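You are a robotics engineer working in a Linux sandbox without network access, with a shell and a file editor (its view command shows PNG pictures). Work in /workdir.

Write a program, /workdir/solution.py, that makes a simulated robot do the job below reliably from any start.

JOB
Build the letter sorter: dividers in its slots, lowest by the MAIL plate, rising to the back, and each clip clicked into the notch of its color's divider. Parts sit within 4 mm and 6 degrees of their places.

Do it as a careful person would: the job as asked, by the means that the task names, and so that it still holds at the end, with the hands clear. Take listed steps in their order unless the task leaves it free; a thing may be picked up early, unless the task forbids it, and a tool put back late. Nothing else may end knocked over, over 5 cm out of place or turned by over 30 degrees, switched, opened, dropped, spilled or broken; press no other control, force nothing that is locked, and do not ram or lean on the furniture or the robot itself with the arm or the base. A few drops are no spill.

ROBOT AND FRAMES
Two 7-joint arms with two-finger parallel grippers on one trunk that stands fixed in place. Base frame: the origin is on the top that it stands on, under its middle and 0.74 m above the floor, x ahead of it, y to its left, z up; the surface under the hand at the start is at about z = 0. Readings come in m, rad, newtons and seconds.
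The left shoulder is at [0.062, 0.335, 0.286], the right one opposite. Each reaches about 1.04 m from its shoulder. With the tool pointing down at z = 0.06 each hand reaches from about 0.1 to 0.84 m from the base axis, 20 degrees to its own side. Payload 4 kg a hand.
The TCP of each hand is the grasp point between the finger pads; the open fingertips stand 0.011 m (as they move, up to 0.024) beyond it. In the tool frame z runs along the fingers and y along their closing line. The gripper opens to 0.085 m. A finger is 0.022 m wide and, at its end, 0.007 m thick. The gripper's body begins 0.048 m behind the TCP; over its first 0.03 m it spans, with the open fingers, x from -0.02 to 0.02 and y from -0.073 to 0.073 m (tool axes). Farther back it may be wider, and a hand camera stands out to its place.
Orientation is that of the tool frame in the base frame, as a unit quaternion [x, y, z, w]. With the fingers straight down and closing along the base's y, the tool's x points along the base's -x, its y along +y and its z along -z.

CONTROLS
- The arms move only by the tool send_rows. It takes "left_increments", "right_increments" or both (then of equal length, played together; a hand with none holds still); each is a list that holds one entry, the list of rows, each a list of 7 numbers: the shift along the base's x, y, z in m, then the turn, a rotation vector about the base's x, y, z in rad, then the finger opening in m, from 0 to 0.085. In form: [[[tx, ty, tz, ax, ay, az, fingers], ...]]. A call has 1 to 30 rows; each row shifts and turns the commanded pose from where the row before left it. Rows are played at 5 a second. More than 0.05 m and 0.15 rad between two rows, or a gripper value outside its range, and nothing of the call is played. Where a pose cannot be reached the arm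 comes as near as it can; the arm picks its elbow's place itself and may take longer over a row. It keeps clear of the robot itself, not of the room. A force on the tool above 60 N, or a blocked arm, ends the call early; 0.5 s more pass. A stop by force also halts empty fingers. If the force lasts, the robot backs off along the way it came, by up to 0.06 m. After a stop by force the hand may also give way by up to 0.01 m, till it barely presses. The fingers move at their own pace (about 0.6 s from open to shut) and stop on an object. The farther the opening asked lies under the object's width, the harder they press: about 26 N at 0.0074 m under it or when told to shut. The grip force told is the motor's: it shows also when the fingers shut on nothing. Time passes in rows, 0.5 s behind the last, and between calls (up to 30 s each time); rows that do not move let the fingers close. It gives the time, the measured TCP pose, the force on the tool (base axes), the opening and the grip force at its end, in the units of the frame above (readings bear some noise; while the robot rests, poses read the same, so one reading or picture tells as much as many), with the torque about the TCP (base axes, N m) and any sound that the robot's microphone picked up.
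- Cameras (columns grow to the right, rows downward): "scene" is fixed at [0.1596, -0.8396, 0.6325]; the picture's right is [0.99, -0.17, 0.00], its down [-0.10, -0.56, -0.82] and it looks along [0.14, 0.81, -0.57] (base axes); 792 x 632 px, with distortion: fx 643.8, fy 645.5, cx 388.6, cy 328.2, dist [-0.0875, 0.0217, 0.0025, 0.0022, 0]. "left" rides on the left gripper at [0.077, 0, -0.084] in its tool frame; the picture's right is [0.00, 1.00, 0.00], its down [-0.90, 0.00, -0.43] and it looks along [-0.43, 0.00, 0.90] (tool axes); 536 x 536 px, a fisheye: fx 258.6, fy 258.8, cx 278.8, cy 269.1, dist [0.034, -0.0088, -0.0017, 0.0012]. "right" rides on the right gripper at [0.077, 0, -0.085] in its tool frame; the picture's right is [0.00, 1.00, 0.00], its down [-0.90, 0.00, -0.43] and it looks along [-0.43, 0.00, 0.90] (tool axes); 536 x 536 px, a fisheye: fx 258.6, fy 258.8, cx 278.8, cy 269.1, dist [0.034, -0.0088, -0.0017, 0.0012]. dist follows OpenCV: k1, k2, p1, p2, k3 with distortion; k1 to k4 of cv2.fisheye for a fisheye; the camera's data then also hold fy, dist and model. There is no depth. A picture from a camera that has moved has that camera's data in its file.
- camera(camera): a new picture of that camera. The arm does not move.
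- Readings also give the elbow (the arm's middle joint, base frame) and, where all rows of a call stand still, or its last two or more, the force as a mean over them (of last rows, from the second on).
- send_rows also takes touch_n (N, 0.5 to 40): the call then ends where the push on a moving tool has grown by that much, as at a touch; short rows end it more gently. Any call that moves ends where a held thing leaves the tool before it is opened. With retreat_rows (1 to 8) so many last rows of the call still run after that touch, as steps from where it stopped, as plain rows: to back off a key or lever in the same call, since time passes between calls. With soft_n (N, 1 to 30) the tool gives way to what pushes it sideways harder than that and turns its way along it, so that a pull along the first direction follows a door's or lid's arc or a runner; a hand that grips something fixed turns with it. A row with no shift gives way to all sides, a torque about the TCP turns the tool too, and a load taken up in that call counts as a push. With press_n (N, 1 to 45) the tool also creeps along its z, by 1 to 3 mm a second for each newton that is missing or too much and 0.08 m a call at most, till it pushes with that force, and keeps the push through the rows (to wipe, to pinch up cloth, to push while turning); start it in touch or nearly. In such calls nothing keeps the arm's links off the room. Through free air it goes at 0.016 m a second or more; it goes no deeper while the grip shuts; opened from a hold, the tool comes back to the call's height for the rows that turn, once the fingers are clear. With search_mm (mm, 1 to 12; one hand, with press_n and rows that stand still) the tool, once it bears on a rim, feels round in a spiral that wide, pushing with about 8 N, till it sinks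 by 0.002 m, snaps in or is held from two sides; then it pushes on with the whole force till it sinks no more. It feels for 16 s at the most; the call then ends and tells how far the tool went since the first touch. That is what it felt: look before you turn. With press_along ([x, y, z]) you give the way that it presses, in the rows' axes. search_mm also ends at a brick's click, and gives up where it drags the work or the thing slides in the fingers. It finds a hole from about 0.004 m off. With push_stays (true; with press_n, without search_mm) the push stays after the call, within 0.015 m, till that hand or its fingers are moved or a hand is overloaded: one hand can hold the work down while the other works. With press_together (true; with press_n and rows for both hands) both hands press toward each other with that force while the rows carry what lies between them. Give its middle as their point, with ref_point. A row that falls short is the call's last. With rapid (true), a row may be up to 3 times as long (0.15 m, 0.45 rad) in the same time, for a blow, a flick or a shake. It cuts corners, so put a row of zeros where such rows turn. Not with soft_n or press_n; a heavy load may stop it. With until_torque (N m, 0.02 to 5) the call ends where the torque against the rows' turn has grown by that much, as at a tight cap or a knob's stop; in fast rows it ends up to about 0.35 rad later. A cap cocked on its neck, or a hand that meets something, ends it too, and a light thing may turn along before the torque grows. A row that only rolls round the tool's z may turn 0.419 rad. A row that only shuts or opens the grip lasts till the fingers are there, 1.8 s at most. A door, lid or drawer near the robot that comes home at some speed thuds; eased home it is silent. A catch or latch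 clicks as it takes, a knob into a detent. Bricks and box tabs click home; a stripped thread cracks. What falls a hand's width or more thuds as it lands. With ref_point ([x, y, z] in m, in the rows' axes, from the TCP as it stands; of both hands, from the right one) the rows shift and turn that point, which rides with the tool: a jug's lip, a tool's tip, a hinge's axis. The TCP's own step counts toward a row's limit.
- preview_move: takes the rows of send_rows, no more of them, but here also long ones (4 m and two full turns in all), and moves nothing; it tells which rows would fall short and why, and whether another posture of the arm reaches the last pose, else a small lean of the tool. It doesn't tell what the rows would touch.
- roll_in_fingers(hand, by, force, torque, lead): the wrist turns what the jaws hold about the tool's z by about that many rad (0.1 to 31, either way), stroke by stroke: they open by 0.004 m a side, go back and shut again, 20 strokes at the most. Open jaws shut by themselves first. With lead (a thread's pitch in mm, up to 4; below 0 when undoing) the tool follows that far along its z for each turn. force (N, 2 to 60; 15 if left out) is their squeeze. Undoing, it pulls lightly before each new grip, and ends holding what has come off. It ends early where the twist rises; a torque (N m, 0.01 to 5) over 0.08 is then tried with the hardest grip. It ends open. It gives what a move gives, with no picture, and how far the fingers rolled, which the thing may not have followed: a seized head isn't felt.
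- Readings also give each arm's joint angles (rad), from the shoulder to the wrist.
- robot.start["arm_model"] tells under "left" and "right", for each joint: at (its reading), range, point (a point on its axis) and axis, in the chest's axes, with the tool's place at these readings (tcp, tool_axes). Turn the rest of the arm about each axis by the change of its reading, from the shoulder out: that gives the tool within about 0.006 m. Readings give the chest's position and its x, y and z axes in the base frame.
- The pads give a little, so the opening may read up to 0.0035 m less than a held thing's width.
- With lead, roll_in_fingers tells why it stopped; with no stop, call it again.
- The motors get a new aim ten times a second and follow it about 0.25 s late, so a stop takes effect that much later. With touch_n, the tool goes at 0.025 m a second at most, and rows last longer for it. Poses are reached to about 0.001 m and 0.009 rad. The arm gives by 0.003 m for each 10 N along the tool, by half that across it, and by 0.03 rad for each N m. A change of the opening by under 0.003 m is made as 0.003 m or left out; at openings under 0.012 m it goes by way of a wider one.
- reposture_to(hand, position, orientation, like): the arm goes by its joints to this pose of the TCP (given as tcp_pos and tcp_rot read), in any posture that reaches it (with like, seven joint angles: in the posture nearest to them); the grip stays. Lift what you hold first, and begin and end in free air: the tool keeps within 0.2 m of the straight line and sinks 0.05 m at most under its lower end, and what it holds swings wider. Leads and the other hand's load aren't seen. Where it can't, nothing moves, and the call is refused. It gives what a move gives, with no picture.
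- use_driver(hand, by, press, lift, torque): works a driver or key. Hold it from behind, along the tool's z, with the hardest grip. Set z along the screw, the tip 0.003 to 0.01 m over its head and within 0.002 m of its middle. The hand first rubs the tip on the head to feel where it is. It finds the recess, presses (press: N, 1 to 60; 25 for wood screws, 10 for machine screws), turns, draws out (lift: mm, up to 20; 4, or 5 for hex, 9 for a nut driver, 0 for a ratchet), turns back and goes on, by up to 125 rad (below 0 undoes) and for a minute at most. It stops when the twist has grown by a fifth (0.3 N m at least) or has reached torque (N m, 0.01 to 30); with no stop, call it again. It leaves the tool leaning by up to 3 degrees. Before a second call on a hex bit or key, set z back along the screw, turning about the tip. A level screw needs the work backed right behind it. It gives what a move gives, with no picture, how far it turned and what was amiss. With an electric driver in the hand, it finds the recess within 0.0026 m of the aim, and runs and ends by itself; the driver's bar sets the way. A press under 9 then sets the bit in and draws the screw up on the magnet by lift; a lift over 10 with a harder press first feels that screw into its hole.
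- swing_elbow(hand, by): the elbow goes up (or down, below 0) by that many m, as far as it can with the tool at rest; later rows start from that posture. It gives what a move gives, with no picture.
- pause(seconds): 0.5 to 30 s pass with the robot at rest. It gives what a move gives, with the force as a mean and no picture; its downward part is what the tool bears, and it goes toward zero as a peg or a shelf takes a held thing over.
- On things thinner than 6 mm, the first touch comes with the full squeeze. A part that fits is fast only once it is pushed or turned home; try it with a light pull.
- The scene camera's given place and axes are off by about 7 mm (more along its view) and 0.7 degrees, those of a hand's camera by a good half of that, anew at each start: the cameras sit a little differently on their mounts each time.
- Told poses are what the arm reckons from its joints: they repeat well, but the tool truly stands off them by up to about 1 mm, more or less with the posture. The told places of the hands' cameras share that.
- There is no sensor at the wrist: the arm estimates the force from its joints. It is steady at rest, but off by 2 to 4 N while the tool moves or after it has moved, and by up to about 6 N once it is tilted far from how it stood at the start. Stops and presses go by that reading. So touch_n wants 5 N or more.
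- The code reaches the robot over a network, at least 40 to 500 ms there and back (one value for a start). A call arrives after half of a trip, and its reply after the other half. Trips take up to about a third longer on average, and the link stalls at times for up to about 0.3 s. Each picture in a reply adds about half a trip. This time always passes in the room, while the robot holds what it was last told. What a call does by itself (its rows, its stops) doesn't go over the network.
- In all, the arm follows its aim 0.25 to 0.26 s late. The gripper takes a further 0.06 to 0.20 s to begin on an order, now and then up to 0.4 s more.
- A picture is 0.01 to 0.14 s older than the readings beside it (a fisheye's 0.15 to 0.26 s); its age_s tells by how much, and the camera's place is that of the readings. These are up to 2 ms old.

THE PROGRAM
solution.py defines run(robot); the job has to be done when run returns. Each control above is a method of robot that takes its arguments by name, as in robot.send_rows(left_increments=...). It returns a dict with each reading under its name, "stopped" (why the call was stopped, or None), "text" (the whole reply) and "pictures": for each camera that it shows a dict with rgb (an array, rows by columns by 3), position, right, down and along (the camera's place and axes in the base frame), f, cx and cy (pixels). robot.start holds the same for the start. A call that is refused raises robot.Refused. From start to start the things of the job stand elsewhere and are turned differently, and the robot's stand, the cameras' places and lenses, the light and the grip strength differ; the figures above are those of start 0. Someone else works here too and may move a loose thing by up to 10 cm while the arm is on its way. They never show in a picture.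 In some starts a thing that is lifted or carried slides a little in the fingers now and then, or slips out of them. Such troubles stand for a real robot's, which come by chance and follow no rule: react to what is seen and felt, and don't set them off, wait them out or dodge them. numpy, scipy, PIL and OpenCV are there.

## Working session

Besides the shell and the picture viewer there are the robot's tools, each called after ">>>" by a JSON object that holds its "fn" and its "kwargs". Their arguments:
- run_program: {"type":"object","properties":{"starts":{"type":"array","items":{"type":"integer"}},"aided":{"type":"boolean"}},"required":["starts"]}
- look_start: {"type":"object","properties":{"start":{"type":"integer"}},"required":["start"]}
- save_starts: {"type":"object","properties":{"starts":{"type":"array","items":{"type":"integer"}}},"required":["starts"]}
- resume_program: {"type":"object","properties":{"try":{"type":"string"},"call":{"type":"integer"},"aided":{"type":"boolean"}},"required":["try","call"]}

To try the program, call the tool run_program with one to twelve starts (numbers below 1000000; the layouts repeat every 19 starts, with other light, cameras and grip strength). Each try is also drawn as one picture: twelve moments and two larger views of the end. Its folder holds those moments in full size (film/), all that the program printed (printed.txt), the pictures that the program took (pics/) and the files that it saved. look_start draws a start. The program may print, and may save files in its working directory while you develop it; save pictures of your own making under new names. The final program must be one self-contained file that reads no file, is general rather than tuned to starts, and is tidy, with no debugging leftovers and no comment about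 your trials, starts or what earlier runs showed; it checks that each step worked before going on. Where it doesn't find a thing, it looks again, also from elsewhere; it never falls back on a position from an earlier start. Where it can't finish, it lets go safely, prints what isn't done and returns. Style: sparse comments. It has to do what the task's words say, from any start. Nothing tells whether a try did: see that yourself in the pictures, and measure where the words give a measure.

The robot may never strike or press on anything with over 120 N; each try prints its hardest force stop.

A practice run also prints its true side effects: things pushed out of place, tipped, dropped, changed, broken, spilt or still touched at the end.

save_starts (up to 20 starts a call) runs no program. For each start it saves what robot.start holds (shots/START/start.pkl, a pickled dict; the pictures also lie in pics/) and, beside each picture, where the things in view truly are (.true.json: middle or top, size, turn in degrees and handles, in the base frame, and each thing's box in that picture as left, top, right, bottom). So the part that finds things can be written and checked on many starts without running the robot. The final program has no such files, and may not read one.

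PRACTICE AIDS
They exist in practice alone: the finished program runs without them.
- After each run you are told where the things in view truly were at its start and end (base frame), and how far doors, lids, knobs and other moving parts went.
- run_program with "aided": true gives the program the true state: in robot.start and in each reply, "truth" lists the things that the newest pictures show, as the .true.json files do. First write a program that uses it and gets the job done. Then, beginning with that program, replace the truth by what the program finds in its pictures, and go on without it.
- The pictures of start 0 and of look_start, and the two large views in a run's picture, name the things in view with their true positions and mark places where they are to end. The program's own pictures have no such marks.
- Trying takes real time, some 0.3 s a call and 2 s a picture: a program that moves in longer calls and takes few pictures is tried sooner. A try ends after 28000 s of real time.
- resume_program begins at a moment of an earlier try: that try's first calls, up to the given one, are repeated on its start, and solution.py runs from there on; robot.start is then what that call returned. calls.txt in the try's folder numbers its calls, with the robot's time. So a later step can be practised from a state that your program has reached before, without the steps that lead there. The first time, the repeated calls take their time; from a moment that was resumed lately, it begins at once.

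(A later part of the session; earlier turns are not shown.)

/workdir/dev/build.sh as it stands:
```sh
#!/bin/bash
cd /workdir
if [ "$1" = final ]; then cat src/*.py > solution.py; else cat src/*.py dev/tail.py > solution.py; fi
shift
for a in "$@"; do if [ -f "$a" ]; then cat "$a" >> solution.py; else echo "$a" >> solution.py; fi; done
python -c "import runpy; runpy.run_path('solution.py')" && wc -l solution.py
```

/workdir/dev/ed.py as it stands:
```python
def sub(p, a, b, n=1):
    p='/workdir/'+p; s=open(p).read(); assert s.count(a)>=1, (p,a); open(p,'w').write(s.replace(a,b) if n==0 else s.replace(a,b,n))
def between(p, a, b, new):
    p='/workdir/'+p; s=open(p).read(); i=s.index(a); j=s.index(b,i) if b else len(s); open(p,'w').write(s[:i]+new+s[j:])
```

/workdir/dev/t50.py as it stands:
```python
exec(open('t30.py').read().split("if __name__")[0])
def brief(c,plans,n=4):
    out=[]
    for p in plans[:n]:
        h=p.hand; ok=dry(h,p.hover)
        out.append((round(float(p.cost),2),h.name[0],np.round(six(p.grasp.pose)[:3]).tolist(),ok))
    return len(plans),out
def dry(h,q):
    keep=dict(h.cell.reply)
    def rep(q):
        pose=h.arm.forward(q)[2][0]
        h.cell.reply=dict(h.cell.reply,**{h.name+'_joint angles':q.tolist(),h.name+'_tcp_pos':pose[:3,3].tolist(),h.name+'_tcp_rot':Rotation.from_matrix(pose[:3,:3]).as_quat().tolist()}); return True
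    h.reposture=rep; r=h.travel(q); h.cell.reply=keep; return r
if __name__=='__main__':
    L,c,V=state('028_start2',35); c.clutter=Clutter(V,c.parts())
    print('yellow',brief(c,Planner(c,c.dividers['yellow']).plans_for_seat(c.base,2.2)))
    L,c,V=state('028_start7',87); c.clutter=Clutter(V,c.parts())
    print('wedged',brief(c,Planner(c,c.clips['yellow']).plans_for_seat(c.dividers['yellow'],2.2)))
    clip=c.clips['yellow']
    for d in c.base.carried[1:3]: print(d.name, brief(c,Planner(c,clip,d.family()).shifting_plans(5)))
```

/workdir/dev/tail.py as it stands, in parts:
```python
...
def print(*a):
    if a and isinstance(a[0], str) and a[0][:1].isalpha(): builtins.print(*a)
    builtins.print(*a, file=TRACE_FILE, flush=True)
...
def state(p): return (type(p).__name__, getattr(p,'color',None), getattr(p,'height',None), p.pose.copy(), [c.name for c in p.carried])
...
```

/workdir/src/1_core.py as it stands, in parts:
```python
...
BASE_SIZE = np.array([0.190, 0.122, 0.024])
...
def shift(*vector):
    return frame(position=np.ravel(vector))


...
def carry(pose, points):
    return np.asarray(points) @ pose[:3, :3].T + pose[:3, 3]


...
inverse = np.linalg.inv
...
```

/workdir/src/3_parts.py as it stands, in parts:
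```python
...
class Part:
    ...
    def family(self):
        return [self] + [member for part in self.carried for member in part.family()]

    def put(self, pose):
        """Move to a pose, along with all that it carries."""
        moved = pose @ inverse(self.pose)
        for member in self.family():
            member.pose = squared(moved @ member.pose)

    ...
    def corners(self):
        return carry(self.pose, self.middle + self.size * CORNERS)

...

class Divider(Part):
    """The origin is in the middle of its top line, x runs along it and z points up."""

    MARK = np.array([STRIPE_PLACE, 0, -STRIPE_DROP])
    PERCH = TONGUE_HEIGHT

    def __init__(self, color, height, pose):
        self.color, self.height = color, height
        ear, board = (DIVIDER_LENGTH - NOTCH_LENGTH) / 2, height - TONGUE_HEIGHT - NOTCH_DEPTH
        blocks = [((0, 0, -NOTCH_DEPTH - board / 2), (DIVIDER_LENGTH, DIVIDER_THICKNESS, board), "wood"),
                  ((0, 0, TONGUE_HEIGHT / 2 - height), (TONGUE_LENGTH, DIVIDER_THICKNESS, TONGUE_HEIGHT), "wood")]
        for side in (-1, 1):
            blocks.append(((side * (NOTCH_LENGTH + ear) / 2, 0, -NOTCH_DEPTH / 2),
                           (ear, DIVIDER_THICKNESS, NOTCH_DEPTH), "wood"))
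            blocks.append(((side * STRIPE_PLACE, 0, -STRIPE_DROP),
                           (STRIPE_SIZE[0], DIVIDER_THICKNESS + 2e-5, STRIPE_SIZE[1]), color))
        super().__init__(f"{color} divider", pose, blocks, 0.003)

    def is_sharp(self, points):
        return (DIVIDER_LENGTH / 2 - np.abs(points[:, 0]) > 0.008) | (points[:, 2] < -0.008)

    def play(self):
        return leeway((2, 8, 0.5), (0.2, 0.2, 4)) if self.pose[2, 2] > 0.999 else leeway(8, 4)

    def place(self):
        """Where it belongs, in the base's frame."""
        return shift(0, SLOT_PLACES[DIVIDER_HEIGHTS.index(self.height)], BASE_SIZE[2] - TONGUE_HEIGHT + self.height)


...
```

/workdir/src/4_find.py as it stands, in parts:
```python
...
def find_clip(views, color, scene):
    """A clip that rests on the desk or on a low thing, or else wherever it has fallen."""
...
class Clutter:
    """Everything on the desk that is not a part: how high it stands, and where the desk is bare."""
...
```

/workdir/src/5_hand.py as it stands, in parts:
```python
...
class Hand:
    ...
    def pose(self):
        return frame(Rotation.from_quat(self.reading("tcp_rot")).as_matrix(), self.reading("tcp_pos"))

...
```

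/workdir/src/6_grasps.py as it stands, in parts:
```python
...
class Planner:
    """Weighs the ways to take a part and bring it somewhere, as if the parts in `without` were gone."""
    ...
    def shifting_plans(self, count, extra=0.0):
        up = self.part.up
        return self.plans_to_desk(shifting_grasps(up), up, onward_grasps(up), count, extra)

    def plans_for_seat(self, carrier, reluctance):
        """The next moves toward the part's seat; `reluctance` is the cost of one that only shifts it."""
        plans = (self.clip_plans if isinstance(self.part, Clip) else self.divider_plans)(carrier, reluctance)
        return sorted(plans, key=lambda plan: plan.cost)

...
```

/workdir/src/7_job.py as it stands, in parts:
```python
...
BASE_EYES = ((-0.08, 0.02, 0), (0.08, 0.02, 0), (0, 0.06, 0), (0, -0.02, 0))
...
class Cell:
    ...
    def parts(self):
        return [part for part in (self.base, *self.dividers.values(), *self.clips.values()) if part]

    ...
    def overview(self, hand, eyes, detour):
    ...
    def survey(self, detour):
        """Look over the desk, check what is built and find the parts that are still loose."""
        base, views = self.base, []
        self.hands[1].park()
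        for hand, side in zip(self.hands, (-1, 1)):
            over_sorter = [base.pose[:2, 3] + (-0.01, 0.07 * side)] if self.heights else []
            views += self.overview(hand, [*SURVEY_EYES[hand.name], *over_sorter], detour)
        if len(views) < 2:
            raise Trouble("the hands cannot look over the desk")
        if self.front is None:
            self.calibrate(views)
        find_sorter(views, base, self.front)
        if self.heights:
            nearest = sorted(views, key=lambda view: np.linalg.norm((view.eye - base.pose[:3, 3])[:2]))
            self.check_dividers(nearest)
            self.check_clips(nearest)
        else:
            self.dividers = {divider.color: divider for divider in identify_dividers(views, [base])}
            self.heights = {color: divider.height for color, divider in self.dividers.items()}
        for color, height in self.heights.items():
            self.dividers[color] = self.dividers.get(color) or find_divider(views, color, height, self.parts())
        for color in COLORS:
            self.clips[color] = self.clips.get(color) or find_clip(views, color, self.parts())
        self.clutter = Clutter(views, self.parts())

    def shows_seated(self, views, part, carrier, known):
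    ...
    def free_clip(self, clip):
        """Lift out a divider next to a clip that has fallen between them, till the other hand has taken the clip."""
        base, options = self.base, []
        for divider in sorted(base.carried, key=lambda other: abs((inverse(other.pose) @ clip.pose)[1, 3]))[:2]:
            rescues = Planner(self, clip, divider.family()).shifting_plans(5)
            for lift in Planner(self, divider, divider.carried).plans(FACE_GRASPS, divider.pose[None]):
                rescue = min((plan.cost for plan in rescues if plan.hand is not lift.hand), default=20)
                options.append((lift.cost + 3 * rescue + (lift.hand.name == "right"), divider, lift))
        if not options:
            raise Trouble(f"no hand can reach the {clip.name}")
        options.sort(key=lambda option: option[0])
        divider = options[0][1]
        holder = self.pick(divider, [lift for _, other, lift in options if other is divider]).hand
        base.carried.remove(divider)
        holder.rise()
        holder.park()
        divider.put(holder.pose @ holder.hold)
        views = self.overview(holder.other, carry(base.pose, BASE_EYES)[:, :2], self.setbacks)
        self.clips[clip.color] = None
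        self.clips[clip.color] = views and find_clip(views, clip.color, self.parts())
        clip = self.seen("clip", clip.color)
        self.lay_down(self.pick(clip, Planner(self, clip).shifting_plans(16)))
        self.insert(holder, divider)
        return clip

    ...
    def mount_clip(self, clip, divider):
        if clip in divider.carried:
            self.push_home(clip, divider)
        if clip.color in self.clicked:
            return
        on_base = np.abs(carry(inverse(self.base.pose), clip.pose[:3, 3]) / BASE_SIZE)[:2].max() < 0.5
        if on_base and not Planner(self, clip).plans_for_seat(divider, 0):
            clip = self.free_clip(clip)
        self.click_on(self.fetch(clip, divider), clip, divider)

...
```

```bash
cd /workdir/dev && sed -n 226,340p ../runs/028_start7/trace.txt | cut -c1-210; tail -30 ../runs/028_start7/printed.txt | cut -c1-200
```

```text
   899 click_on left yellow clip yellow divider
       low way True z [ 76.  88. 157.] n 54
       DROP yellow clip 0.9095557234110496 [205. 123. 134.]
       SLIP at 913.5 yellow clip tcp [204. 137. 147.] from [ 243. -281.   34.] None []
Looking again: the yellow clip slipped out of the fingers.
   914 back_off 
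   988 surveyed cpu 33 views..87 corr [[-5.5, -2.0, 5.8, -0.2, 0.8, 0.1], [-0.4, 2.9, 6.9, 0.2, 0.3, -0.3]]
        base  [213.  186.8   0.9] yaw -90.0 up [-0.  0.  1.] ['red divider', 'yellow divider', 'green divider', 'blue divider']
        red divider 0.065 [170.9 186.7  74.8] yaw 90.0 up [ 0. -0.  1.] ['red clip']
        yellow divider 0.081 [198.7 186.7  90.9] yaw -90.0 up [-0.  0.  1.] []
        green divider 0.097 [226.9 186.7 106.9] yaw 90.0 up [ 0. -0.  1.] []
        blue divider 0.113 [254.7 186.7 123. ] yaw 90.0 up [ 0. -0.  1.] []
        red clip  [171.1 186.7  69.3] yaw -90.0 up [-0.  0.  1.] []
        yellow clip  [212.9 108.3  27.9] yaw 90.0 up [ 0. -1.  0.] []
        green clip  [ 280.7 -141.4    5.4] yaw 89.0 up [0. 1. 0.] []
        blue clip  [ 205.7 -156.6    5.3] yaw 4.2 up [-0. -1.  0.] []
   988 mount_clip yellow clip yellow divider
       plans 0 cpu 0.0 []
       plans 8 cpu 0.4 [(1.67, 'left', [-12.0, -22.0, -0.0], 30, [0.33, 0.33, 0.01])]
       plans 0 cpu 0.0 []
       plans 8 cpu 0.4 [(3.96, 'left', [-17.0, -22.0, -0.0], 26, [0.22, -0.25, 0.01])]
      fit#77 [88] yellow clip 0.67 [-0.5, -0.0, -0.5, 0.0, -0.5, 0.0]
      fit#78 [88] yellow clip 0.65 [-0.5, -0.0, -0.3, -0.0, -1.0, 0.0]
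      fit#79 [89] yellow clip 0.65 [0.1, -0.0, 0.4, -0.0, 0.7, 0.0]
      fit#80 [89] yellow clip 0.68 [0.1, -0.0, 0.5, -0.0, 0.7, 0.0]
       settle [-0.4, 0.2, 0.1, 0.1, 0.1, -0.1]
       settle [0.5, -0.1, -0.8, 0.1, 0.1, -0.1]
       shut to 13.0 reads 32.8 [2.0, -1.8, 0.8]
Looking again: the fingers did not close on the yellow clip.
  1049 back_off 
  1152 surveyed cpu 17 views..100 corr [[-5.5, -2.0, 5.8, -0.2, 0.8, 0.1], [-0.4, 2.9, 6.9, 0.2, 0.3, -0.3]]
        base  [212.9 186.7  -0. ] yaw -90.0 up [-0.  0.  1.] ['red divider', 'yellow divider', 'green divider', 'blue divider']
        red divider 0.065 [170.8 186.5  73.9] yaw 90.1 up [ 0. -0.  1.] ['red clip']
        yellow divider 0.081 [198.6 186.5  90. ] yaw -89.9 up [-0.  0.  1.] []
        green divider 0.097 [226.7 186.4 106. ] yaw 90.0 up [ 0. -0.  1.] []
        blue divider 0.113 [254.7 186.4 122. ] yaw 90.0 up [ 0. -0.  1.] []
        red clip  [170.9 186.6  68.4] yaw -89.9 up [-0.  0.  1.] []
        yellow clip  [213.2 107.7  28.7] yaw 90.3 up [-0.  1. -0.] []
        green clip  [ 280.5 -141.4    5.8] yaw 90.2 up [0. 1. 0.] []
        blue clip  [ 205.6 -156.9    5.5] yaw 4.4 up [ 0. -1.  0.] []
  1152 mount_clip yellow clip yellow divider
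       plans 0 cpu 0.0 []
       plans 9 cpu 0.5 [(2.4, 'left', [-12.0, 22.0, 0.0], 30, [0.33, 0.33, 0.01])]
       plans 0 cpu 0.0 []
       plans 9 cpu 0.5 [(4.13, 'left', [-12.0, 22.0, 0.0], 30, [0.34, 0.27, 0.01])]
      fit#81 [101] yellow clip 0.87 [2.2, 0.3, 0.2, 0.0, 0.6, 0.0]
      fit#82 [101] yellow clip 0.87 [2.2, 0.2, 0.2, 0.0, 0.5, 0.0]
      fit#83 [102] yellow clip 0.63 [0.8, 0.3, -0.3, 0.0, 0.9, -0.0]
      fit#84 [102] yellow clip 0.65 [0.8, 0.4, -0.4, 0.0, 1.0, -0.0]
       settle [-0.3, 0.2, -0.1, 0.1, -0.1, 0.0]
       settle [0.2, -0.7, -0.0, 0.2, 0.0, -0.0]
       shut to 13.0 reads 33.3 [-0.6, -2.4, 1.2]
Looking again: the fingers did not close on the yellow clip.
  1202 back_off 
       other posture right [-0.44 -0.01 -0.11  2.01 -0.    1.14 -2.81] [-0.1  -0.02  0.22  2.02  0.    1.13 -2.81]
       other posture right [ 0.97  0.05  0.14  1.95 -0.01  1.14  2.32] [ 0.78  0.06 -0.06  1.94  0.    1.14  2.3 ]
       other posture right [-0.25  0.02  0.04  1.55 -0.    1.57  0.49] [-0.08  0.01  0.21  1.56 -0.    1.56  0.49]
  1288 surveyed cpu 16 views..113 corr [[-5.5, -2.0, 5.8, -0.2, 0.8, 0.1], [-0.4, 2.9, 6.9, 0.2, 0.3, -0.3]]
        base  [213.3 186.8   0.1] yaw -89.9 up [-0.    0.01  1.  ] ['red divider', 'yellow divider', 'green divider', 'blue divider']
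        red divider 0.065 [170.9 186.7  73.8] yaw 90.1 up [ 0.   -0.01  1.  ] ['red clip']
        yellow divider 0.081 [198.5 186.7  90. ] yaw -89.9 up [-0.    0.01  1.  ] []
        green divider 0.097 [226.5 186.7 106.2] yaw 90.0 up [ 0.   -0.01  1.  ] []
        blue divider 0.113 [254.4 186.7 122.4] yaw 90.1 up [ 0.   -0.01  1.  ] []
        red clip  [170.8 186.7  68.3] yaw -89.9 up [-0.    0.01  1.  ] []
        yellow clip  [212.9 107.8  28.6] yaw 91.1 up [0. 1. 0.] []
        green clip  [ 280.6 -141.2    5.8] yaw 89.5 up [0. 1. 0.] []
        blue clip  [ 205.7 -156.8    5.6] yaw 3.3 up [-0. -1.  0.] []
  1288 mount_clip yellow clip yellow divider
       plans 0 cpu 0.0 []
       plans 10 cpu 0.4 [(2.28, 'left', [-12.0, 22.0, 0.0], 30, [0.33, 0.33, 0.01])]
       plans 0 cpu 0.0 []
       plans 10 cpu 0.4 [(3.92, 'right', [-12.0, 22.0, 0.0], 30, [0.33, 0.33, 0.01])]
       other posture right [ 0.86  0.02  0.52  2.02 -0.62  0.98 -1.23] [ 0.65  0.02  0.3   2.02 -0.62  0.98 -1.23]
      fit#85 [114] yellow clip 0.89 [1.7, 0.2, 1.2, 0.0, -0.5, 0.0]
      fit#86 [114] yellow clip 0.89 [1.7, 0.2, 1.2, -0.0, -0.5, 0.0]
      fit#87 [115] yellow clip 0.69 [1.3, 0.3, -0.1, 0.0, 0.7, -0.0]
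      fit#88 [115] yellow clip 0.69 [1.3, 0.3, -0.1, 0.0, 0.7, -0.0]
       settle [-0.6, 0.3, 0.4, -0.1, 0.0, 0.0]
       settle [-0.1, 0.0, -0.2, -0.3, 0.0, 0.1]
       shut to 13.0 reads 32.8 [-2.1, -0.9, 1.1]
Looking again: the fingers did not close on the yellow clip.
  1339 back_off 
       other posture right [ 0.07  0.02  0.38  1.7  -0.46  1.47 -0.56] [ 0.22  0.02  0.54  1.71 -0.47  1.48 -0.55]
Not done: the yellow clip is not clicked on; the green clip is not clicked on; the blue clip is not clicked on.
cpu 181 MB 532
Looking again: the yellow clip is not where it was.
Looking again: the yellow clip slipped out of the fingers.
Looking again: the fingers did not close on the yellow clip.
Looking again: the fingers did not close on the yellow clip.
Looking again: the fingers did not close on the yellow clip.
Not done: the yellow clip is not clicked on; the green clip is not clicked on; the blue clip is not clicked on.
cpu 181 MB 532
```

View /workdir/runs/028_start7/film.png

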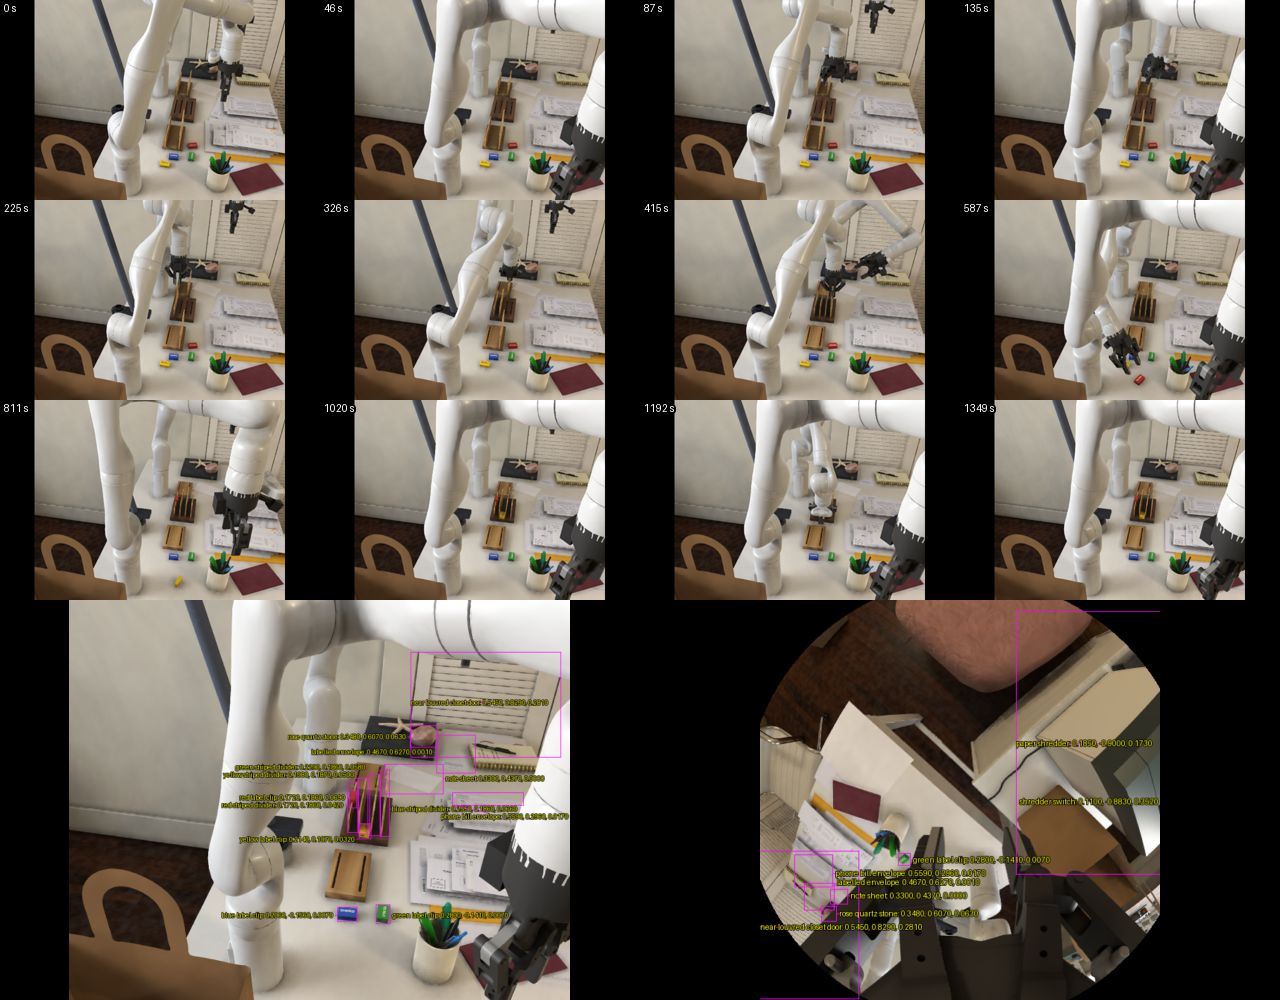

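```bash
cd /workdir && cat src/4_find.py
```

```text
# ---------------------------------------------------------------- finding things on the desk

class Grid:
    """Cells over the part of the desk that the hands reach."""

    LOW, HIGH = np.array([-0.04, -0.68]), np.array([0.64, 0.62])

    def __init__(self, step):
        self.step = step
        self.xy = np.dstack(np.meshgrid(*(np.arange(a, b, step) for a, b in zip(self.LOW, self.HIGH)), indexing="ij"))

    def layers(self, views, images, height):
        """What each view's image holds for the cells at that height, and whether the view shows them."""
        points = np.dstack([self.xy, np.full(self.xy.shape[:2], height)])
        pixels = [view.project(points) for view in views]
        values = [view.sample(at, image) for view, at, image in zip(views, pixels, images)]
        shown = [view.sample(at, view.open_pixels()) > 0.99 for view, at in zip(views, pixels)]
        return np.array(values), np.array(shown)

    def index(self, xy):
        index = np.rint((xy - self.LOW) / self.step).astype(int).clip(0, np.array(self.xy.shape[:2]) - 1)
        return index[..., 0], index[..., 1]


def rectangle_kernel(local, length, width, step):
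    """Weights that reward a filled rectangle with an empty rim."""
    outside = (np.abs(local) - (length / 2, width / 2)).max(2)
    inside, around = np.clip(0.5 - outside / step, 0, 1), np.abs(outside - 0.006) < 0.003
    return (inside / inside.sum() - around / around.sum()).astype(np.float32)


def matches(views, paints, height, marks, count):
    """Level poses at which all rectangles (x of the middle, length, width) match the paints, best first."""
    grid = Grid(0.002)
    values, shown = grid.layers(views, [sum(map(view.likeness, paints)) for view in views], height)
    evidence = ((values * shown).sum(0) / (shown.sum(0) + 0.5)).astype(np.float32)
    radius = max(abs(x) + np.hypot(length, width) / 2 for x, length, width in marks) + 0.01
    span = np.arange(-int(radius / grid.step), int(radius / grid.step) + 1) * grid.step
    offsets = np.dstack(np.meshgrid(span, span, indexing="ij"))
    yaws, scores = np.arange(0, 180, np.degrees(0.005 / radius)), []
    for yaw in yaws:
        kernels = [rectangle_kernel(offsets @ turn(Z, yaw)[:2, :2] - (x, 0), *size, grid.step) for x, *size in marks]
        scores.append(np.min([cv2.filter2D(evidence, -1, kernel) for kernel in kernels], 0))
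    best, angles = np.max(scores, 0), yaws[np.argmax(scores, 0)]
    peaks = map(tuple, np.argwhere((best == ndimage.maximum_filter(best, 21)) & (best > 0.06 / len(marks))))
    return [shift(*grid.xy[cell], height) @ turn(Z, angles[cell])
            for cell in sorted(peaks, key=lambda cell: -best[cell])[:count]]


def best_fitting(views, guesses, scene, room=None):
    """The guess that fits the views best, and the share of its outline that was found."""
    shares = [fit(views, [part], scene, {part: part.play() if room is None else room}, 6)[0] for part in guesses]
    return (guesses[np.argmax(shares)], max(shares)) if shares else (None, 0)


def fit_best_of(views, part, poses, scene, room, reaches=(6,)):
    """Fit the part from each pose and with each reach, and leave it where it fits best; returns that share."""
    results = [(0, part.pose)]
    for pose, reach in itertools.product(poses, reaches):
        part.put(pose)
        results.append((fit(views, [part], scene, {part: room}, reach)[0], part.pose))
    share, pose = max(results, key=lambda result: result[0])
    part.put(pose)
    return share


def find_sorter(views, base, front, least=0.25):
    """Move the base, with all that it carries, to where it fits best; `front` is the way its plate roughly faces."""
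    paints = ["brown", "wood"] if base.carried else ["brown"]
    peaks = matches(views, paints, BASE_SIZE[2], [(0, *BASE_SIZE[:2])], 3)
    members, results = [base, *base.carried], []
    for divider in base.carried:
        divider.put(divider.seat(base))
    for pose in [base.pose] + [peak @ shift(0, aside, 0) for peak in peaks for aside in (0, -0.014, 0.014)]:
        base.put(level(pose, 0) @ turn(Z, 180 * (pose[:3, 1] @ front > 0)))
        results.append((np.mean(fit(views, members, base.family(), {base: base.play()}, 8)), base.pose))
        if results[-1][0] > 0.58:
            break
    share, pose = max(results, key=lambda result: result[0])
    base.put(pose)
    if share < least:
        raise Trouble("the base is not to be seen")


def find_standing(views, color, height, scene):
    """The best match for a divider that stands upright in its holder, and its share."""
    stripes = [(side * STRIPE_PLACE, STRIPE_SIZE[0], 0.005) for side in (-1, 1)]
    guesses = [Divider(color, height, pose @ shift(0, 0, STRIPE_DROP))
               for pose in matches(views, [color], FOOT_HEIGHT + height - STRIPE_DROP, stripes, 2)]
    return best_fitting(views, guesses, scene, leeway((10, 10, 1), (0.3, 0.5, 5)))


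def identify_dividers(views, scene):
    """The standing dividers, lowest first; each height is given to one color only."""
    options = {key: find_standing(views, *key, scene) for key in itertools.product(COLORS, DIVIDER_HEIGHTS)}
    dividers = max(([options[key] for key in zip(order, DIVIDER_HEIGHTS)] for order in itertools.permutations(COLORS)),
                   key=lambda row: sum(share ** 2 for _, share in row))
    dividers = [divider for divider, _ in dividers if divider]
    shares = [fit(views, [divider], scene + dividers, {divider: divider.play()}, 4)[0] for divider in dividers]
    if len(dividers) < len(COLORS) or min(shares) < TRACE:
        raise Trouble("not all dividers are to be seen")
    return dividers


def find_divider(views, color, height, scene):
    """A divider that stands in its holder, or else wherever it has fallen."""
    standing, share = find_standing(views, color, height, scene)
    fallen = share < SURE and find_fallen(views, Divider(color, height, np.eye(4)), scene, max(share, LIKELY))
    return fallen or (standing if share > TRACE else None)


def find_clip(views, color, scene):
    """A clip that rests on the desk or on a low thing, or else wherever it has fallen."""
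    length, width, height = CLIP_SIZE
    for floor in (0, 0.021):
        poses = [pose @ shift(0, 0, -width / 2) @ turn(X, 90)
                 for pose in matches(views, [color], floor + width, [(0, length, height)], 2)]
        poses += [pose @ shift(0, 0, -height / 2)
                  for pose in matches(views, [color], floor + height, [(0, length, width)], 2)]
        clip, share = best_fitting(views, [Clip(color, pose) for pose in poses], scene)
        if share > SURE:
            break
    else:
        clip = find_fallen(views, Clip(color, np.eye(4)), scene, LIKELY)
    if clip and closed_side(views, clip, scene) < 0:
        clip.nudge(turn(X, 180))
    return clip


def without_parts(view, paint, scene):
    """The likeness to a paint, blanked where the known parts bear it."""
    image = view.likeness(paint).copy()
    for part in scene:
        for center, size, _ in (block for block in part.blocks if block[2] == paint):
            corners = carry(part.pose, center + CORNERS * np.add(size, 0.004))
            if view.in_picture(view.project(corners)).any():
                cv2.fillConvexPoly(image, cv2.convexHull(view.project(corners).astype(np.int32)), 0)
    return cv2.GaussianBlur(image, (0, 0), 1.5) * view.open_pixels()


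def color_peaks(views, images, count):
    """The places in the room at which the views agree most on small patches in their images."""
    grid, heights = Grid(0.004), np.arange(0.004, 0.135, 0.006)
    patches = [image - cv2.morphologyEx(image, cv2.MORPH_OPEN, np.ones((31, 31))) for image in images]
    layers = (grid.layers(views, patches, height) for height in heights)
    score = ndimage.gaussian_filter([values.sum(0) / (shown.sum(0) + 2) for values, shown in layers], (0.6, 1.5, 1.5))
    peaks = map(tuple, np.argwhere((score == ndimage.maximum_filter(score, 9)) & (score > 0.04)))
    return [np.r_[grid.xy[cell[1:]], heights[cell[0]]] for cell in sorted(peaks, key=lambda cell: -score[cell])[:count]]


def find_fallen(views, part, scene, least):
    """Look for a part in any pose: try many turns about each patch of its color, and fit the likeliest."""
    images = {paint: [without_parts(view, paint, scene) for view in views] for *_, paint in part.blocks}
    turns = Rotation.random(15000, random_state=0).as_matrix()
    results = [(0, part.pose)]
    for peak in color_peaks(views, images[part.color], 5):
        if peak[2] > 0.05 + part.size[2] and box_gaps([other.box() for other in scene], peak) > 0.03:
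            continue
        score = 0
        for center, size, paint in part.blocks:
            points = peak + (center + 0.85 * CORNERS * size - part.MARK) @ turns.transpose(0, 2, 1)
            seen = sum(view.sample(view.project(points), image) for view, image in zip(views, images[paint]))
            score += seen.mean(1) - 200 * np.clip(-0.006 - points[..., 2].min(1), 0, None)
        poses = []
        for _ in range(6):
            rotation = turns[score.argmax()]
            score[(np.abs(rotation.T @ turns).diagonal(0, 1, 2) > 0.93).all(1)] = -np.inf
            poses.append(frame(rotation, peak - rotation @ part.MARK))
        results.append((fit_best_of(views, part, poses, scene, leeway(10, 20), [8]), part.pose))
        if results[-1][0] > SURE:
            break
    share, pose = max(results, key=lambda result: result[0])
    part.put(pose)
    return part if share > least else None


def face_colors(view, pose, normal, spans, scene=()):
    """The colors on a grid (xs, ys, zs) of a face, and how squarely the view shows it: 0 where it doesn't."""
    points = carry(pose, np.stack(np.meshgrid(*spans, indexing="ij"), -1).squeeze())
    flat = points.reshape(-1, 3)
    hidden = ~view.sees(flat) | np.array([first_hits(view.eye, flat, [part.box()]) >= 0 for part in scene]).any(0)
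    facing = max(unit(view.eye - flat.mean(0)) @ pose[:3, :3] @ normal, 0)
    return view.sample(view.project(points)), facing * (hidden.mean() < 0.1)


def clip_marks(view, pose, scene):
    """How well the view shows a clip's channel, and the print beside its closed side, where the pose has them."""
    half, across, marks = CLIP_SIZE / 2, (-0.0048, 0, 0.0048), 0
    faces = [(-Z, np.linspace(-0.015, 0.015, 9), -half[2], 0.2)]
    faces += [(side * X, side * half[0], np.linspace(-0.01, -0.004, 4), 0) for side in (-1, 1)]
    for normal, xs, zs, expected in faces:
        rgb, facing = face_colors(view, pose, normal, (xs, across, zs), scene)
        wall, channel, other_wall = np.log(rgb + 0.03).mean(int(normal[0] != 0))
        contrast = min(np.abs(channel - wall).max(), np.abs(channel - other_wall).max())
        marks += facing ** 2 * (min(contrast, 0.6) - expected)
    for side in (-1, 1):
        spans = np.linspace(-0.014, 0.014, 29), side * half[1], np.linspace(-0.008, 0.008, 16)
        rgb, facing = face_colors(view, pose, side * Y, spans, scene)
        busy = np.abs(np.diff(rgb.mean(2), axis=0)).mean(0) + 1e-3
        marks += facing ** 4 * busy[8:].sum() / busy.sum()
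    return marks


def closed_side(views, clip, scene):
    """Above 0 where the views bear out which side of the clip is the closed one, below 0 where it is the other."""
    scene = [part for part in scene if part is not clip]
    return sum(clip_marks(view, clip.pose, scene) - clip_marks(view, clip.pose @ turn(X, 180), scene) for view in views)


def plate_vote(view, pose):
    """Above 0 where the view shows brass on the -y side of a base at that pose, below 0 where it shows none."""
    spans = np.linspace(-0.022, 0.022, 23), -BASE_SIZE[1] / 2, BASE_SIZE[2] / 2 + np.linspace(-0.005, 0.005, 5)
    rgb, facing = face_colors(view, pose, -Y, spans)
    return likeness(rgb, "brass").mean() - 0.25 if facing > 0.15 else 0.0


class Clutter:
    """Everything on the desk that is not a part: how high it stands, and where the desk is bare."""

    def __init__(self, views, parts):
        self.grid = grid = Grid(0.005)
        images = [self.marked(view, parts) for view in views]
        values, shown = grid.layers(views, images, 0.01)
        shown &= values[..., 3] < 1.01
        seen, plain = shown.sum(0), ((values[..., 3] > 0.5) & shown).sum(0)
        flat = self.agreeing(values, shown) >= np.clip(seen // 2, 1, 2)
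        tall = np.zeros(seen.shape)
        for height in np.arange(0.04, SAFE_HEIGHT, 0.0075):
            tall[self.solid(views, images, flat, height)] = height + 0.005
        for part in parts:
            tall[box_gaps([part.box()], np.dstack([grid.xy, np.full(seen.shape, part.box()[0][2, 3])])) < 0.02] = 0
        labels, _ = ndimage.label(tall, np.ones((3, 3)))
        tall[np.bincount(labels.ravel())[labels] < 10] = 0
        low = ndimage.binary_opening(plain < 0.25 * seen, np.ones((2, 2)))
        self.heights = np.maximum(0.025 * low, ndimage.grey_dilation(ndimage.grey_closing(tall, 5), 3))
        levels = np.arange(0, 0.3, grid.step)
        empty = levels >= self.heights[..., None]
        self.field = grid.step * (ndimage.distance_transform_edt(empty) - ndimage.distance_transform_edt(~empty))
        gray = (values[..., :3].mean(-1) / [[[np.median(value[mask][:, :3])]] for value, mask in zip(values, shown)])
        edges = np.array([ndimage.gaussian_gradient_magnitude(layer, 0.7) > 0.02 for layer in gray])
        bare = (seen >= 2) & (plain > 0.5 * seen) & ((edges & shown).sum(0) < 0.6 * seen) & (self.heights == 0)
        self.bare = grid.step * ndimage.distance_transform_edt(self.without_paper(bare, values, shown))

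    @staticmethod
    def without_paper(bare, values, shown):
        """The plain patches but those that are bluer than the desk, which may be the top of a pile."""
        tints = np.ma.array(np.log((values[..., 2] + 0.05) / (values[..., 0] + 0.05)), mask=~(shown & bare))
        for _ in range(3):
            tints -= (tints - tints.mean(0)).mean((1, 2)).filled(0)[:, None, None]
        tint = (tints.mean(0) - np.ma.median(tints)).filled(0)
        labels, count = ndimage.label(ndimage.binary_opening(bare, np.ones((5, 5))))
        return np.r_[False, ndimage.mean(tint, labels, 1 + np.arange(count)) < 0.03][labels]

    @staticmethod
    def marked(view, parts):
        """The picture with a fourth layer: 1 where it is as plain as the desk, 2 where it shows a part."""
        rgb = cv2.GaussianBlur(view.rgb, (0, 0), 1.2)
        plain = (rgb.min(2) > 0.4) & (rgb.min(2) > 0.68 * rgb.max(2))
        known = np.zeros(plain.shape, np.float32)
        for part in parts:
            if (unit(part.corners() - view.eye) @ view.pose[:3, 2]).min() > 0.1:
                cv2.fillConvexPoly(known, cv2.convexHull(view.project(part.corners()).astype(np.int32)), 2)
        plain = cv2.erode(plain.astype(np.float32), np.ones((5, 5)))
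        return np.dstack([rgb, np.maximum(plain, cv2.dilate(known, np.ones((9, 9))))])

    @staticmethod
    def agreeing(values, shown):
        """For each view and cell, how many other views show nearly the same color there."""
        logs = np.log(values[..., :3] + 0.05)
        count = np.zeros(shown.shape, int)
        for a, b in itertools.combinations(range(len(logs)), 2):
            both = np.nonzero(shown[a] & shown[b])
            apart = logs[a][both] - logs[b][both]
            brighter = apart.mean(1)
            same = (np.abs(brighter) < 0.4) & (np.abs(apart - brighter[:, None]).max(1) < 0.12)
            count[a][both] += same
            count[b][both] += same
        return count

    def solid(self, views, images, flat, height):
        """The cells at that height where the views agree on a color that nothing flat accounts for."""
        grid = self.grid
        values, shown = grid.layers(views, images, height)
        shown &= ~((values[..., 3] > 0.5) & shown).any(0)
        votes = 0
        for view, explained, agreed in zip(views, flat, self.agreeing(values, shown)):
            ground = view.eye[:2] + (grid.xy - view.eye[:2]) * (view.eye[2] - 0.01) / (view.eye[2] - height)
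            inside = ((ground > grid.LOW) & (ground < grid.HIGH)).all(2)
            votes += inside & ~explained[grid.index(ground)] & (agreed > 0)
        return (votes >= 2) & (votes > 0.5 * shown.sum(0))

    def gaps(self, points):
        index = np.moveaxis((points - (*self.grid.LOW, 0)) / self.grid.step, -1, 0)
        return ndimage.map_coordinates(self.field, index, order=1, mode="nearest") - self.grid.step / 2

    def spots(self, part, others, count):
        """Places with room to lay a part down, the handiest first; a clip wants bare desk."""
        points, boxes = np.dstack([self.grid.xy, np.full(self.bare.shape, 0.01)]), [other.box() for other in others]
        radius = np.linalg.norm(part.size) / 2 + 0.008
        room = np.minimum(self.bare if isinstance(part, Clip) else self.gaps(points), box_gaps(boxes, points)) - radius
        above = np.minimum(self.gaps(points + 0.08 * Z), box_gaps(boxes, points + 0.08 * Z))
        outward = np.clip(np.abs(points[..., 1]) - 0.35, 0, None)
        score = 3 * np.minimum(room, 0.027) + np.minimum(above, 0.12) - outward
        score -= 0.4 * np.linalg.norm(points - part.pose[:3, 3], axis=2)
        score[(room < 0) | (points[..., 0] < 0.16) | (outward > 0.15)] = -np.inf
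        spots = []
        while len(spots) < count and np.isfinite(score.max()):
            spots.append(self.grid.xy[np.unravel_index(score.argmax(), score.shape)])
            score[np.linalg.norm(self.grid.xy - spots[-1], axis=2) < 0.04] = -np.inf
        return spots
```

```bash
cd /workdir/dev && cat > t53.py <<'EOF'
exec(open('t50.py').read().split("if __name__=='__main__':\n    L,c,V=state('028_start2'")[0])
for run,n,col in (('028_start7',87,'yellow'),):
    L,c,V=state(run,n); c.clutter=Clutter(V,c.parts())
    clip=c.clips[col]
    for dz in (0,0.002,0.001,0.001):
        clip.put(shift(0,0,dz)@clip.pose); print('z',clip.pose[2,3])
        print('wedged',brief(c,Planner(c,clip).plans_for_seat(c.dividers[col],0)))
        for d in c.base.carried[1:3]: print(d.name, brief(c,Planner(c,clip,d.family()).shifting_plans(5)))
EOF
python t53.py; grep -n "green clip  \[" ../runs/028_start3/trace.txt | tail -4;  grep -n "yellow clip  \[" ../runs/028_start9/trace.txt | tail -4; grep -n "surveyed" ../runs/028_start{3,9}/trace.txt | cut -c1-90
```

```text
z 0.027899999999999998
wedged (0, [])
yellow divider (0, [])
green divider (0, [])
z 0.029899999999999996
wedged (0, [])
yellow divider (7, [(1.33, 'r', [0.0, -21.0, 6.0], True), (1.42, 'r', [0.0, -21.0, 6.0], True), (1.54, 'r', [0.0, -20.0, 9.0], True), (1.76, 'r', [0.0, -21.0, 12.0], True)])
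green divider (0, [])
z 0.030899999999999997
wedged (0, [])
yellow divider (7, [(1.33, 'r', [0.0, -21.0, 6.0], True), (1.42, 'r', [0.0, -20.0, 9.0], True), (1.42, 'r', [0.0, -21.0, 6.0], True), (1.65, 'r', [0.0, -20.0, 9.0], True)])
green divider (0, [])
z 0.0319
wedged (0, [])
yellow divider (7, [(1.3, 'r', [0.0, -20.0, 9.0], True), (1.33, 'r', [0.0, -21.0, 6.0], True), (1.42, 'r', [0.0, -21.0, 6.0], True), (1.53, 'r', [0.0, -20.0, 9.0], True)])
green divider (0, [])
313:        green clip  [259.4  -2.1  33.7] yaw 82.4 up [-0.  0.  1.] []
352:        green clip  [ 412.5 -397.8  106.4] yaw -52.1 up [-0.68 -0.72 -0.16] []
371:        green clip  [259.4  -2.1  33.6] yaw 84.4 up [-0. -0.  1.] []
412:        green clip  [259.4  -2.3  33.7] yaw 85.5 up [-0.  0.  1.] []
210:        yellow clip  [259.8   6.1  35.4] yaw 91.8 up [0. 0. 1.] []
255:        yellow clip  [259.7   7.   35.7] yaw 90.0 up [-0.  0.  1.] []
300:        yellow clip  [260.3   6.3  35.5] yaw 89.9 up [-0.  0.  1.] []
345:        yellow clip  [259.7   6.4  35.2] yaw 91.6 up [-0.  0.  1.] []
../runs/028_start3/trace.txt:5:   149 surveyed cpu 40 views..16 corr [[0.1, -0.2, -6.9, -0
../runs/028_start3/trace.txt:111:   481 surveyed cpu 16 views..51 corr [[-2.1, -0.2, -6.9,
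../runs/028_start3/trace.txt:166:   730 surveyed cpu 16 views..68 corr [[-2.1, -0.2, -6.9,
../runs/028_start3/trace.txt:305:  1222 surveyed cpu 15 views..97 corr [[-2.1, -0.2, -6.9,
../runs/028_start3/trace.txt:344:  1420 surveyed cpu 23 views..114 corr [[-2.1, -0.2, -6.9
../runs/028_start3/trace.txt:363:  1531 surveyed cpu 15 views..126 corr [[-2.1, -0.2, -6.9
../runs/028_start3/trace.txt:404:  1718 surveyed cpu 15 views..143 corr [[-2.1, -0.2, -6.9
../runs/028_start9/trace.txt:4:   135 surveyed cpu 38 views..16 corr [[1.5, 2.0, -0.6, 0.2
../runs/028_start9/trace.txt:108:   455 surveyed cpu 15 views..51 corr [[0.5, 2.0, -0.6, 0
../runs/028_start9/trace.txt:128:   591 surveyed cpu 16 views..64 corr [[0.5, 2.0, -0.6, 0
../runs/028_start9/trace.txt:203:   882 surveyed cpu 16 views..84 corr [[0.5, 2.0, -0.6, 0
../runs/028_start9/trace.txt:248:  1105 surveyed cpu 18 views..101 corr [[0.5, 2.0, -0.6, 
../runs/028_start9/trace.txt:293:  1307 surveyed cpu 16 views..118 corr [[0.5, 2.0, -0.6, 
../runs/028_start9/trace.txt:338:  1499 surveyed cpu 17 views..135 corr [[0.5, 2.0, -0.6, 
```

```bash
cd /workdir && cat > /tmp/e2.py <<'EOF'
exec(open('/workdir/dev/ed.py').read())
sub('src/3_parts.py','''

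class Divider(Part):''','''
    def is_under(self, part):
        return np.abs(carry(inverse(self.pose), part.pose[:3, 3]) / BASE_SIZE)[:2].max() < 0.5


class Divider(Part):''')
sub('src/7_job.py','''        on_base = np.abs(carry(inverse(self.base.pose), clip.pose[:3, 3]) / BASE_SIZE)[:2].max() < 0.5
        if on_base and not Planner''','''        if self.base.is_under(clip) and not Planner''')
sub('src/7_job.py','''            self.clips[color] = self.clips.get(color) or find_clip(views, color, self.parts())
        self.clutter = Clutter(views, self.parts())
''','''            if not self.clips.get(color):
                self.look_for_clip(views, color)
        self.clutter = Clutter(views, self.parts())

    def look_for_clip(self, views, color):
        self.clips[color] = None
        self.clips[color] = clip = find_clip(views, color, self.parts()) if views else None
        if clip and self.base.is_under(clip):
            sunk = BASE_SIZE[2] - clip.corners()[:, 2].min()
            clip.put(shift(0, 0, np.clip(sunk, 0, 0.004)) @ clip.pose)
''')
sub('src/7_job.py','''        views = self.overview(holder.other, carry(base.pose, BASE_EYES)[:, :2], self.setbacks)
        self.clips[clip.color] = None
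        self.clips[clip.color] = views and find_clip(views, clip.color, self.parts())
''','''        self.look_for_clip(self.overview(holder.other, carry(base.pose, BASE_EYES)[:, :2], self.setbacks), clip.color)
''')
EOF
python /tmp/e2.py && cat dev/tail.py && dev/build.sh dev
```

```text
# ---- development logging
import pickle, time, traceback, os
np.set_printoptions(precision=2, suppress=True, linewidth=200)
LOG = []
import builtins
TRACE_FILE = open('trace.txt', 'w') if os.path.basename(os.getcwd()) != 'workdir' else None
def print(*a):
    if a and isinstance(a[0], str) and a[0][:1].isalpha(): builtins.print(*a)
    builtins.print(*a, file=TRACE_FILE, flush=True)
def six(p): return np.r_[p[:3,3]*1000,np.degrees(Rotation.from_matrix(p[:3,:3]).as_rotvec())]
_vi = View.__init__
def _view_init(self, picture, hand):
    _vi(self, picture, hand); self.n = len(LOG)
    LOG.append(dict(pic={k: v for k, v in picture.items() if k != 'rgb'}, hand=hand.name, reply={k: v for k, v in hand.cell.reply.items() if k not in ('pictures','text','truth')}, corr=hand.correction.copy(), mounts=list(hand.mounts)))
View.__init__ = _view_init
FITS = []
def state(p): return (type(p).__name__, getattr(p,'color',None), getattr(p,'height',None), p.pose.copy(), [c.name for c in p.carried])
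_fit = fit
QUIET = [0]
def fit(views, parts, scene, free, reach=10, paints=None):
    before = [p.pose.copy() for p in parts]
    rec = dict(views=[v.n for v in views], parts=[state(p) for p in parts], scene=[state(p) for p in scene], corr={v.hand.name: v.hand.correction.copy() for v in views})
    r = _fit(views, parts, scene, free, reach, paints)
    if not QUIET[0]:
        rec['after'] = [state(p) for p in parts]; rec['offsets']=[v.offset.copy() for v in views]; FITS.append(rec)
        print('      fit#%d' % (len(FITS)-1), [v.n for v in views], '; '.join('%s %.2f %s' % (p.name, s, np.round(six(inverse(b) @ p.pose),1).tolist()) for p, s, b in zip(parts, r, before)))
    return r
def wrap(cls, name, quiet=False, show=None):
    f = getattr(cls, name)
    def g(self, *a, **k):
        cell = self if isinstance(self, Cell) else self.cell
        t0, c0 = cell.reply['t'], time.process_time()
        if show is None: print('%6.0f %s %s' % (t0, name, ' '.join(getattr(x, 'name', '') for x in a if hasattr(x, 'name'))))
        QUIET[0] += quiet
        try: r = f(self, *a, **k)
        finally: QUIET[0] -= quiet
        if show: show(self, a, r, time.process_time() - c0)
        return r
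    setattr(cls, name, g)
def show_calibrate(c, a, r, cpu): print('%6.0f calibrated views..%d' % (c.reply['t'], len(LOG)-1), [np.round(six(h.correction),2).tolist() for h in c.hands], c.front)
wrap(Cell, 'calibrate', False, show_calibrate)
def show_survey(c, a, r, cpu):
    print('%6.0f surveyed cpu %.0f views..%d' % (c.reply['t'], cpu, len(LOG)-1), 'corr', [np.round(six(h.correction),1).tolist() for h in c.hands])
    for p in c.parts(): print('       ', p.name, getattr(p,'height',''), np.round(p.pose[:3,3]*1000,1), 'yaw %.1f' % heading(p.pose), 'up', p.pose[2,:3], [x.name for x in p.carried])
def show_plans(s, a, r, cpu):
    print('       plans %d cpu %.1f' % (len(r), cpu), [(round(float(p.cost),2), p.hand.name, np.round(six(p.grasp.pose)[:3]).tolist(), round(float(np.degrees(np.arccos(np.clip(-(s.part.pose@p.grasp.pose)[2,2],-1,1))))), np.round(p.goal[:3,3],2).tolist()) for p in r[:1]])
def off_seat(h):
    if not h.held: return ''
    p=h.held; c=h.cell; carrier=c.base if isinstance(p,Divider) else next((d for d in c.base.carried if d.color==p.color),None)
    if carrier is None: return ''
    pose=h.pose@h.hold; seat=max(p.seats(carrier),key=lambda s:s[:3,0]@pose[:3,0])
    if distance(pose,seat)>0.04: return ''
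    low=(0,0,-p.height) if isinstance(p,Divider) else (0,0,-0.0125)
    return 'off '+str(np.round((carry(pose,low)-carry(seat,low))@c.base.pose[:3,:3]*1000,1).tolist())
def show_feel(h, a, r, cpu): print('       feel %.1f of %.1f' % (r*1000, a[0]*1000), off_seat(h), 'snap' if h.snapped else '')
def show_search(h, a, r, cpu): print('       search %.1f' % (r*1000), off_seat(h), 'snap' if h.snapped else '', (h.cell.reply['stopped'] or '')[30:150])
def show_in(c, a, r, cpu): print('       in slot', r)
def show_held(c, a, r, cpu): print('       held', np.round(six(a[0].hold),1).tolist(), 'corr', np.round(six(a[0].correction),2).tolist())
wrap(Hand,'search',False,show_search); wrap(Cell,'is_in_slot',False,show_in); wrap(Cell,'locate_held',False,show_held)
_so = Hand.set_opening
def set_opening(self, opening):
    closing = opening < self.opening and not self.held and self.pose[2, 3] < 0.14
    _so(self, opening)
    if closing: print('       shut to %.1f reads %.1f' % (opening * 1000, self.width * 1000), self.reading('wrist_force'))
Hand.set_opening = set_opening
_cg = Hand.check_grip
def check_grip(self):
    if self.held and self.width < self.grasp.span - 0.003:
        print('       SLIP at %.1f' % self.cell.reply['t'], self.held.name, 'tcp', np.round(self.pose[:3,3]*1000), 'from', np.round(self.origin[:3,3]*1000), self.cell.reply['stopped'], [l for l in self.cell.reply['text'].split('\n') if 'heard' in l])
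    _cg(self)
Hand.check_grip = check_grip
def show_settle(h, a, r, cpu): print('       settle', np.round(six(inverse(a[0]) @ h.pose),1).tolist())
def show_look(h, a, r, cpu):
    if not r: print('       no look', h.name, np.round(a[0],2))
def show_press(h, a, r, cpu): print('       press', h.snapped, off_seat(h), h.reading('wrist_force'))
def show_grip(h, a, r, cpu): print('       grip', h.name, h.width, h.reading('gripper_force'), h.reading('wrist_force'))
def show_travel(h, a, r, cpu):
    if not r: print('       no travel', h.name, np.round(h.q,2), np.round(a[0],2))
def show_reposture(h, a, r, cpu):
    if not r: print('       refused', h.name, np.round(a[0],2))
    elif np.abs(h.q-a[0]).max()>0.15: print('       other posture', h.name, np.round(a[0],2), h.q)
def show_reach(h, a, r, cpu):
    if not r: print('       cannot reach')
for n in ('seat_divider','mount_clip','click_on','push_home','set_down','back_off','free_clip','insert'): wrap(Cell, n)
wrap(Cell, 'survey', True, show_survey)
wrap(Planner, 'plans', False, show_plans)
for n, s in dict(feel_down=show_feel, settle=show_settle, aim=show_look, press=show_press, grip=show_grip, travel=show_travel, reposture=show_reposture, can_follow=show_reach, has_room_along=lambda h, a, r, cpu: print('       low way', r, 'z', np.round(np.percentile(a[0][:, 2, 3], [0, 50, 100])*1000), 'n', len(a[0]))).items(): wrap(Hand, n, False, s)
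_run = run
def run(robot):
    _rp = robot.reposture_to
    def reposture_to(**k):
        try: return _rp(**k)
        except robot.Refused as e: print('       why:', str(e)[:260]); raise
    robot.reposture_to = reposture_to
    try: _run(robot)
    except Exception:
        print(traceback.format_exc()); raise
    finally:
        pickle.dump(dict(start={k: v for k, v in robot.start.items() if k != 'text'}, views=LOG, fits=FITS), open('log.pkl', 'wb'))
        print('cpu', round(time.process_time()), 'MB', __import__('resource').getrusage(0).ru_maxrss // 1024)
1954 solution.py
```

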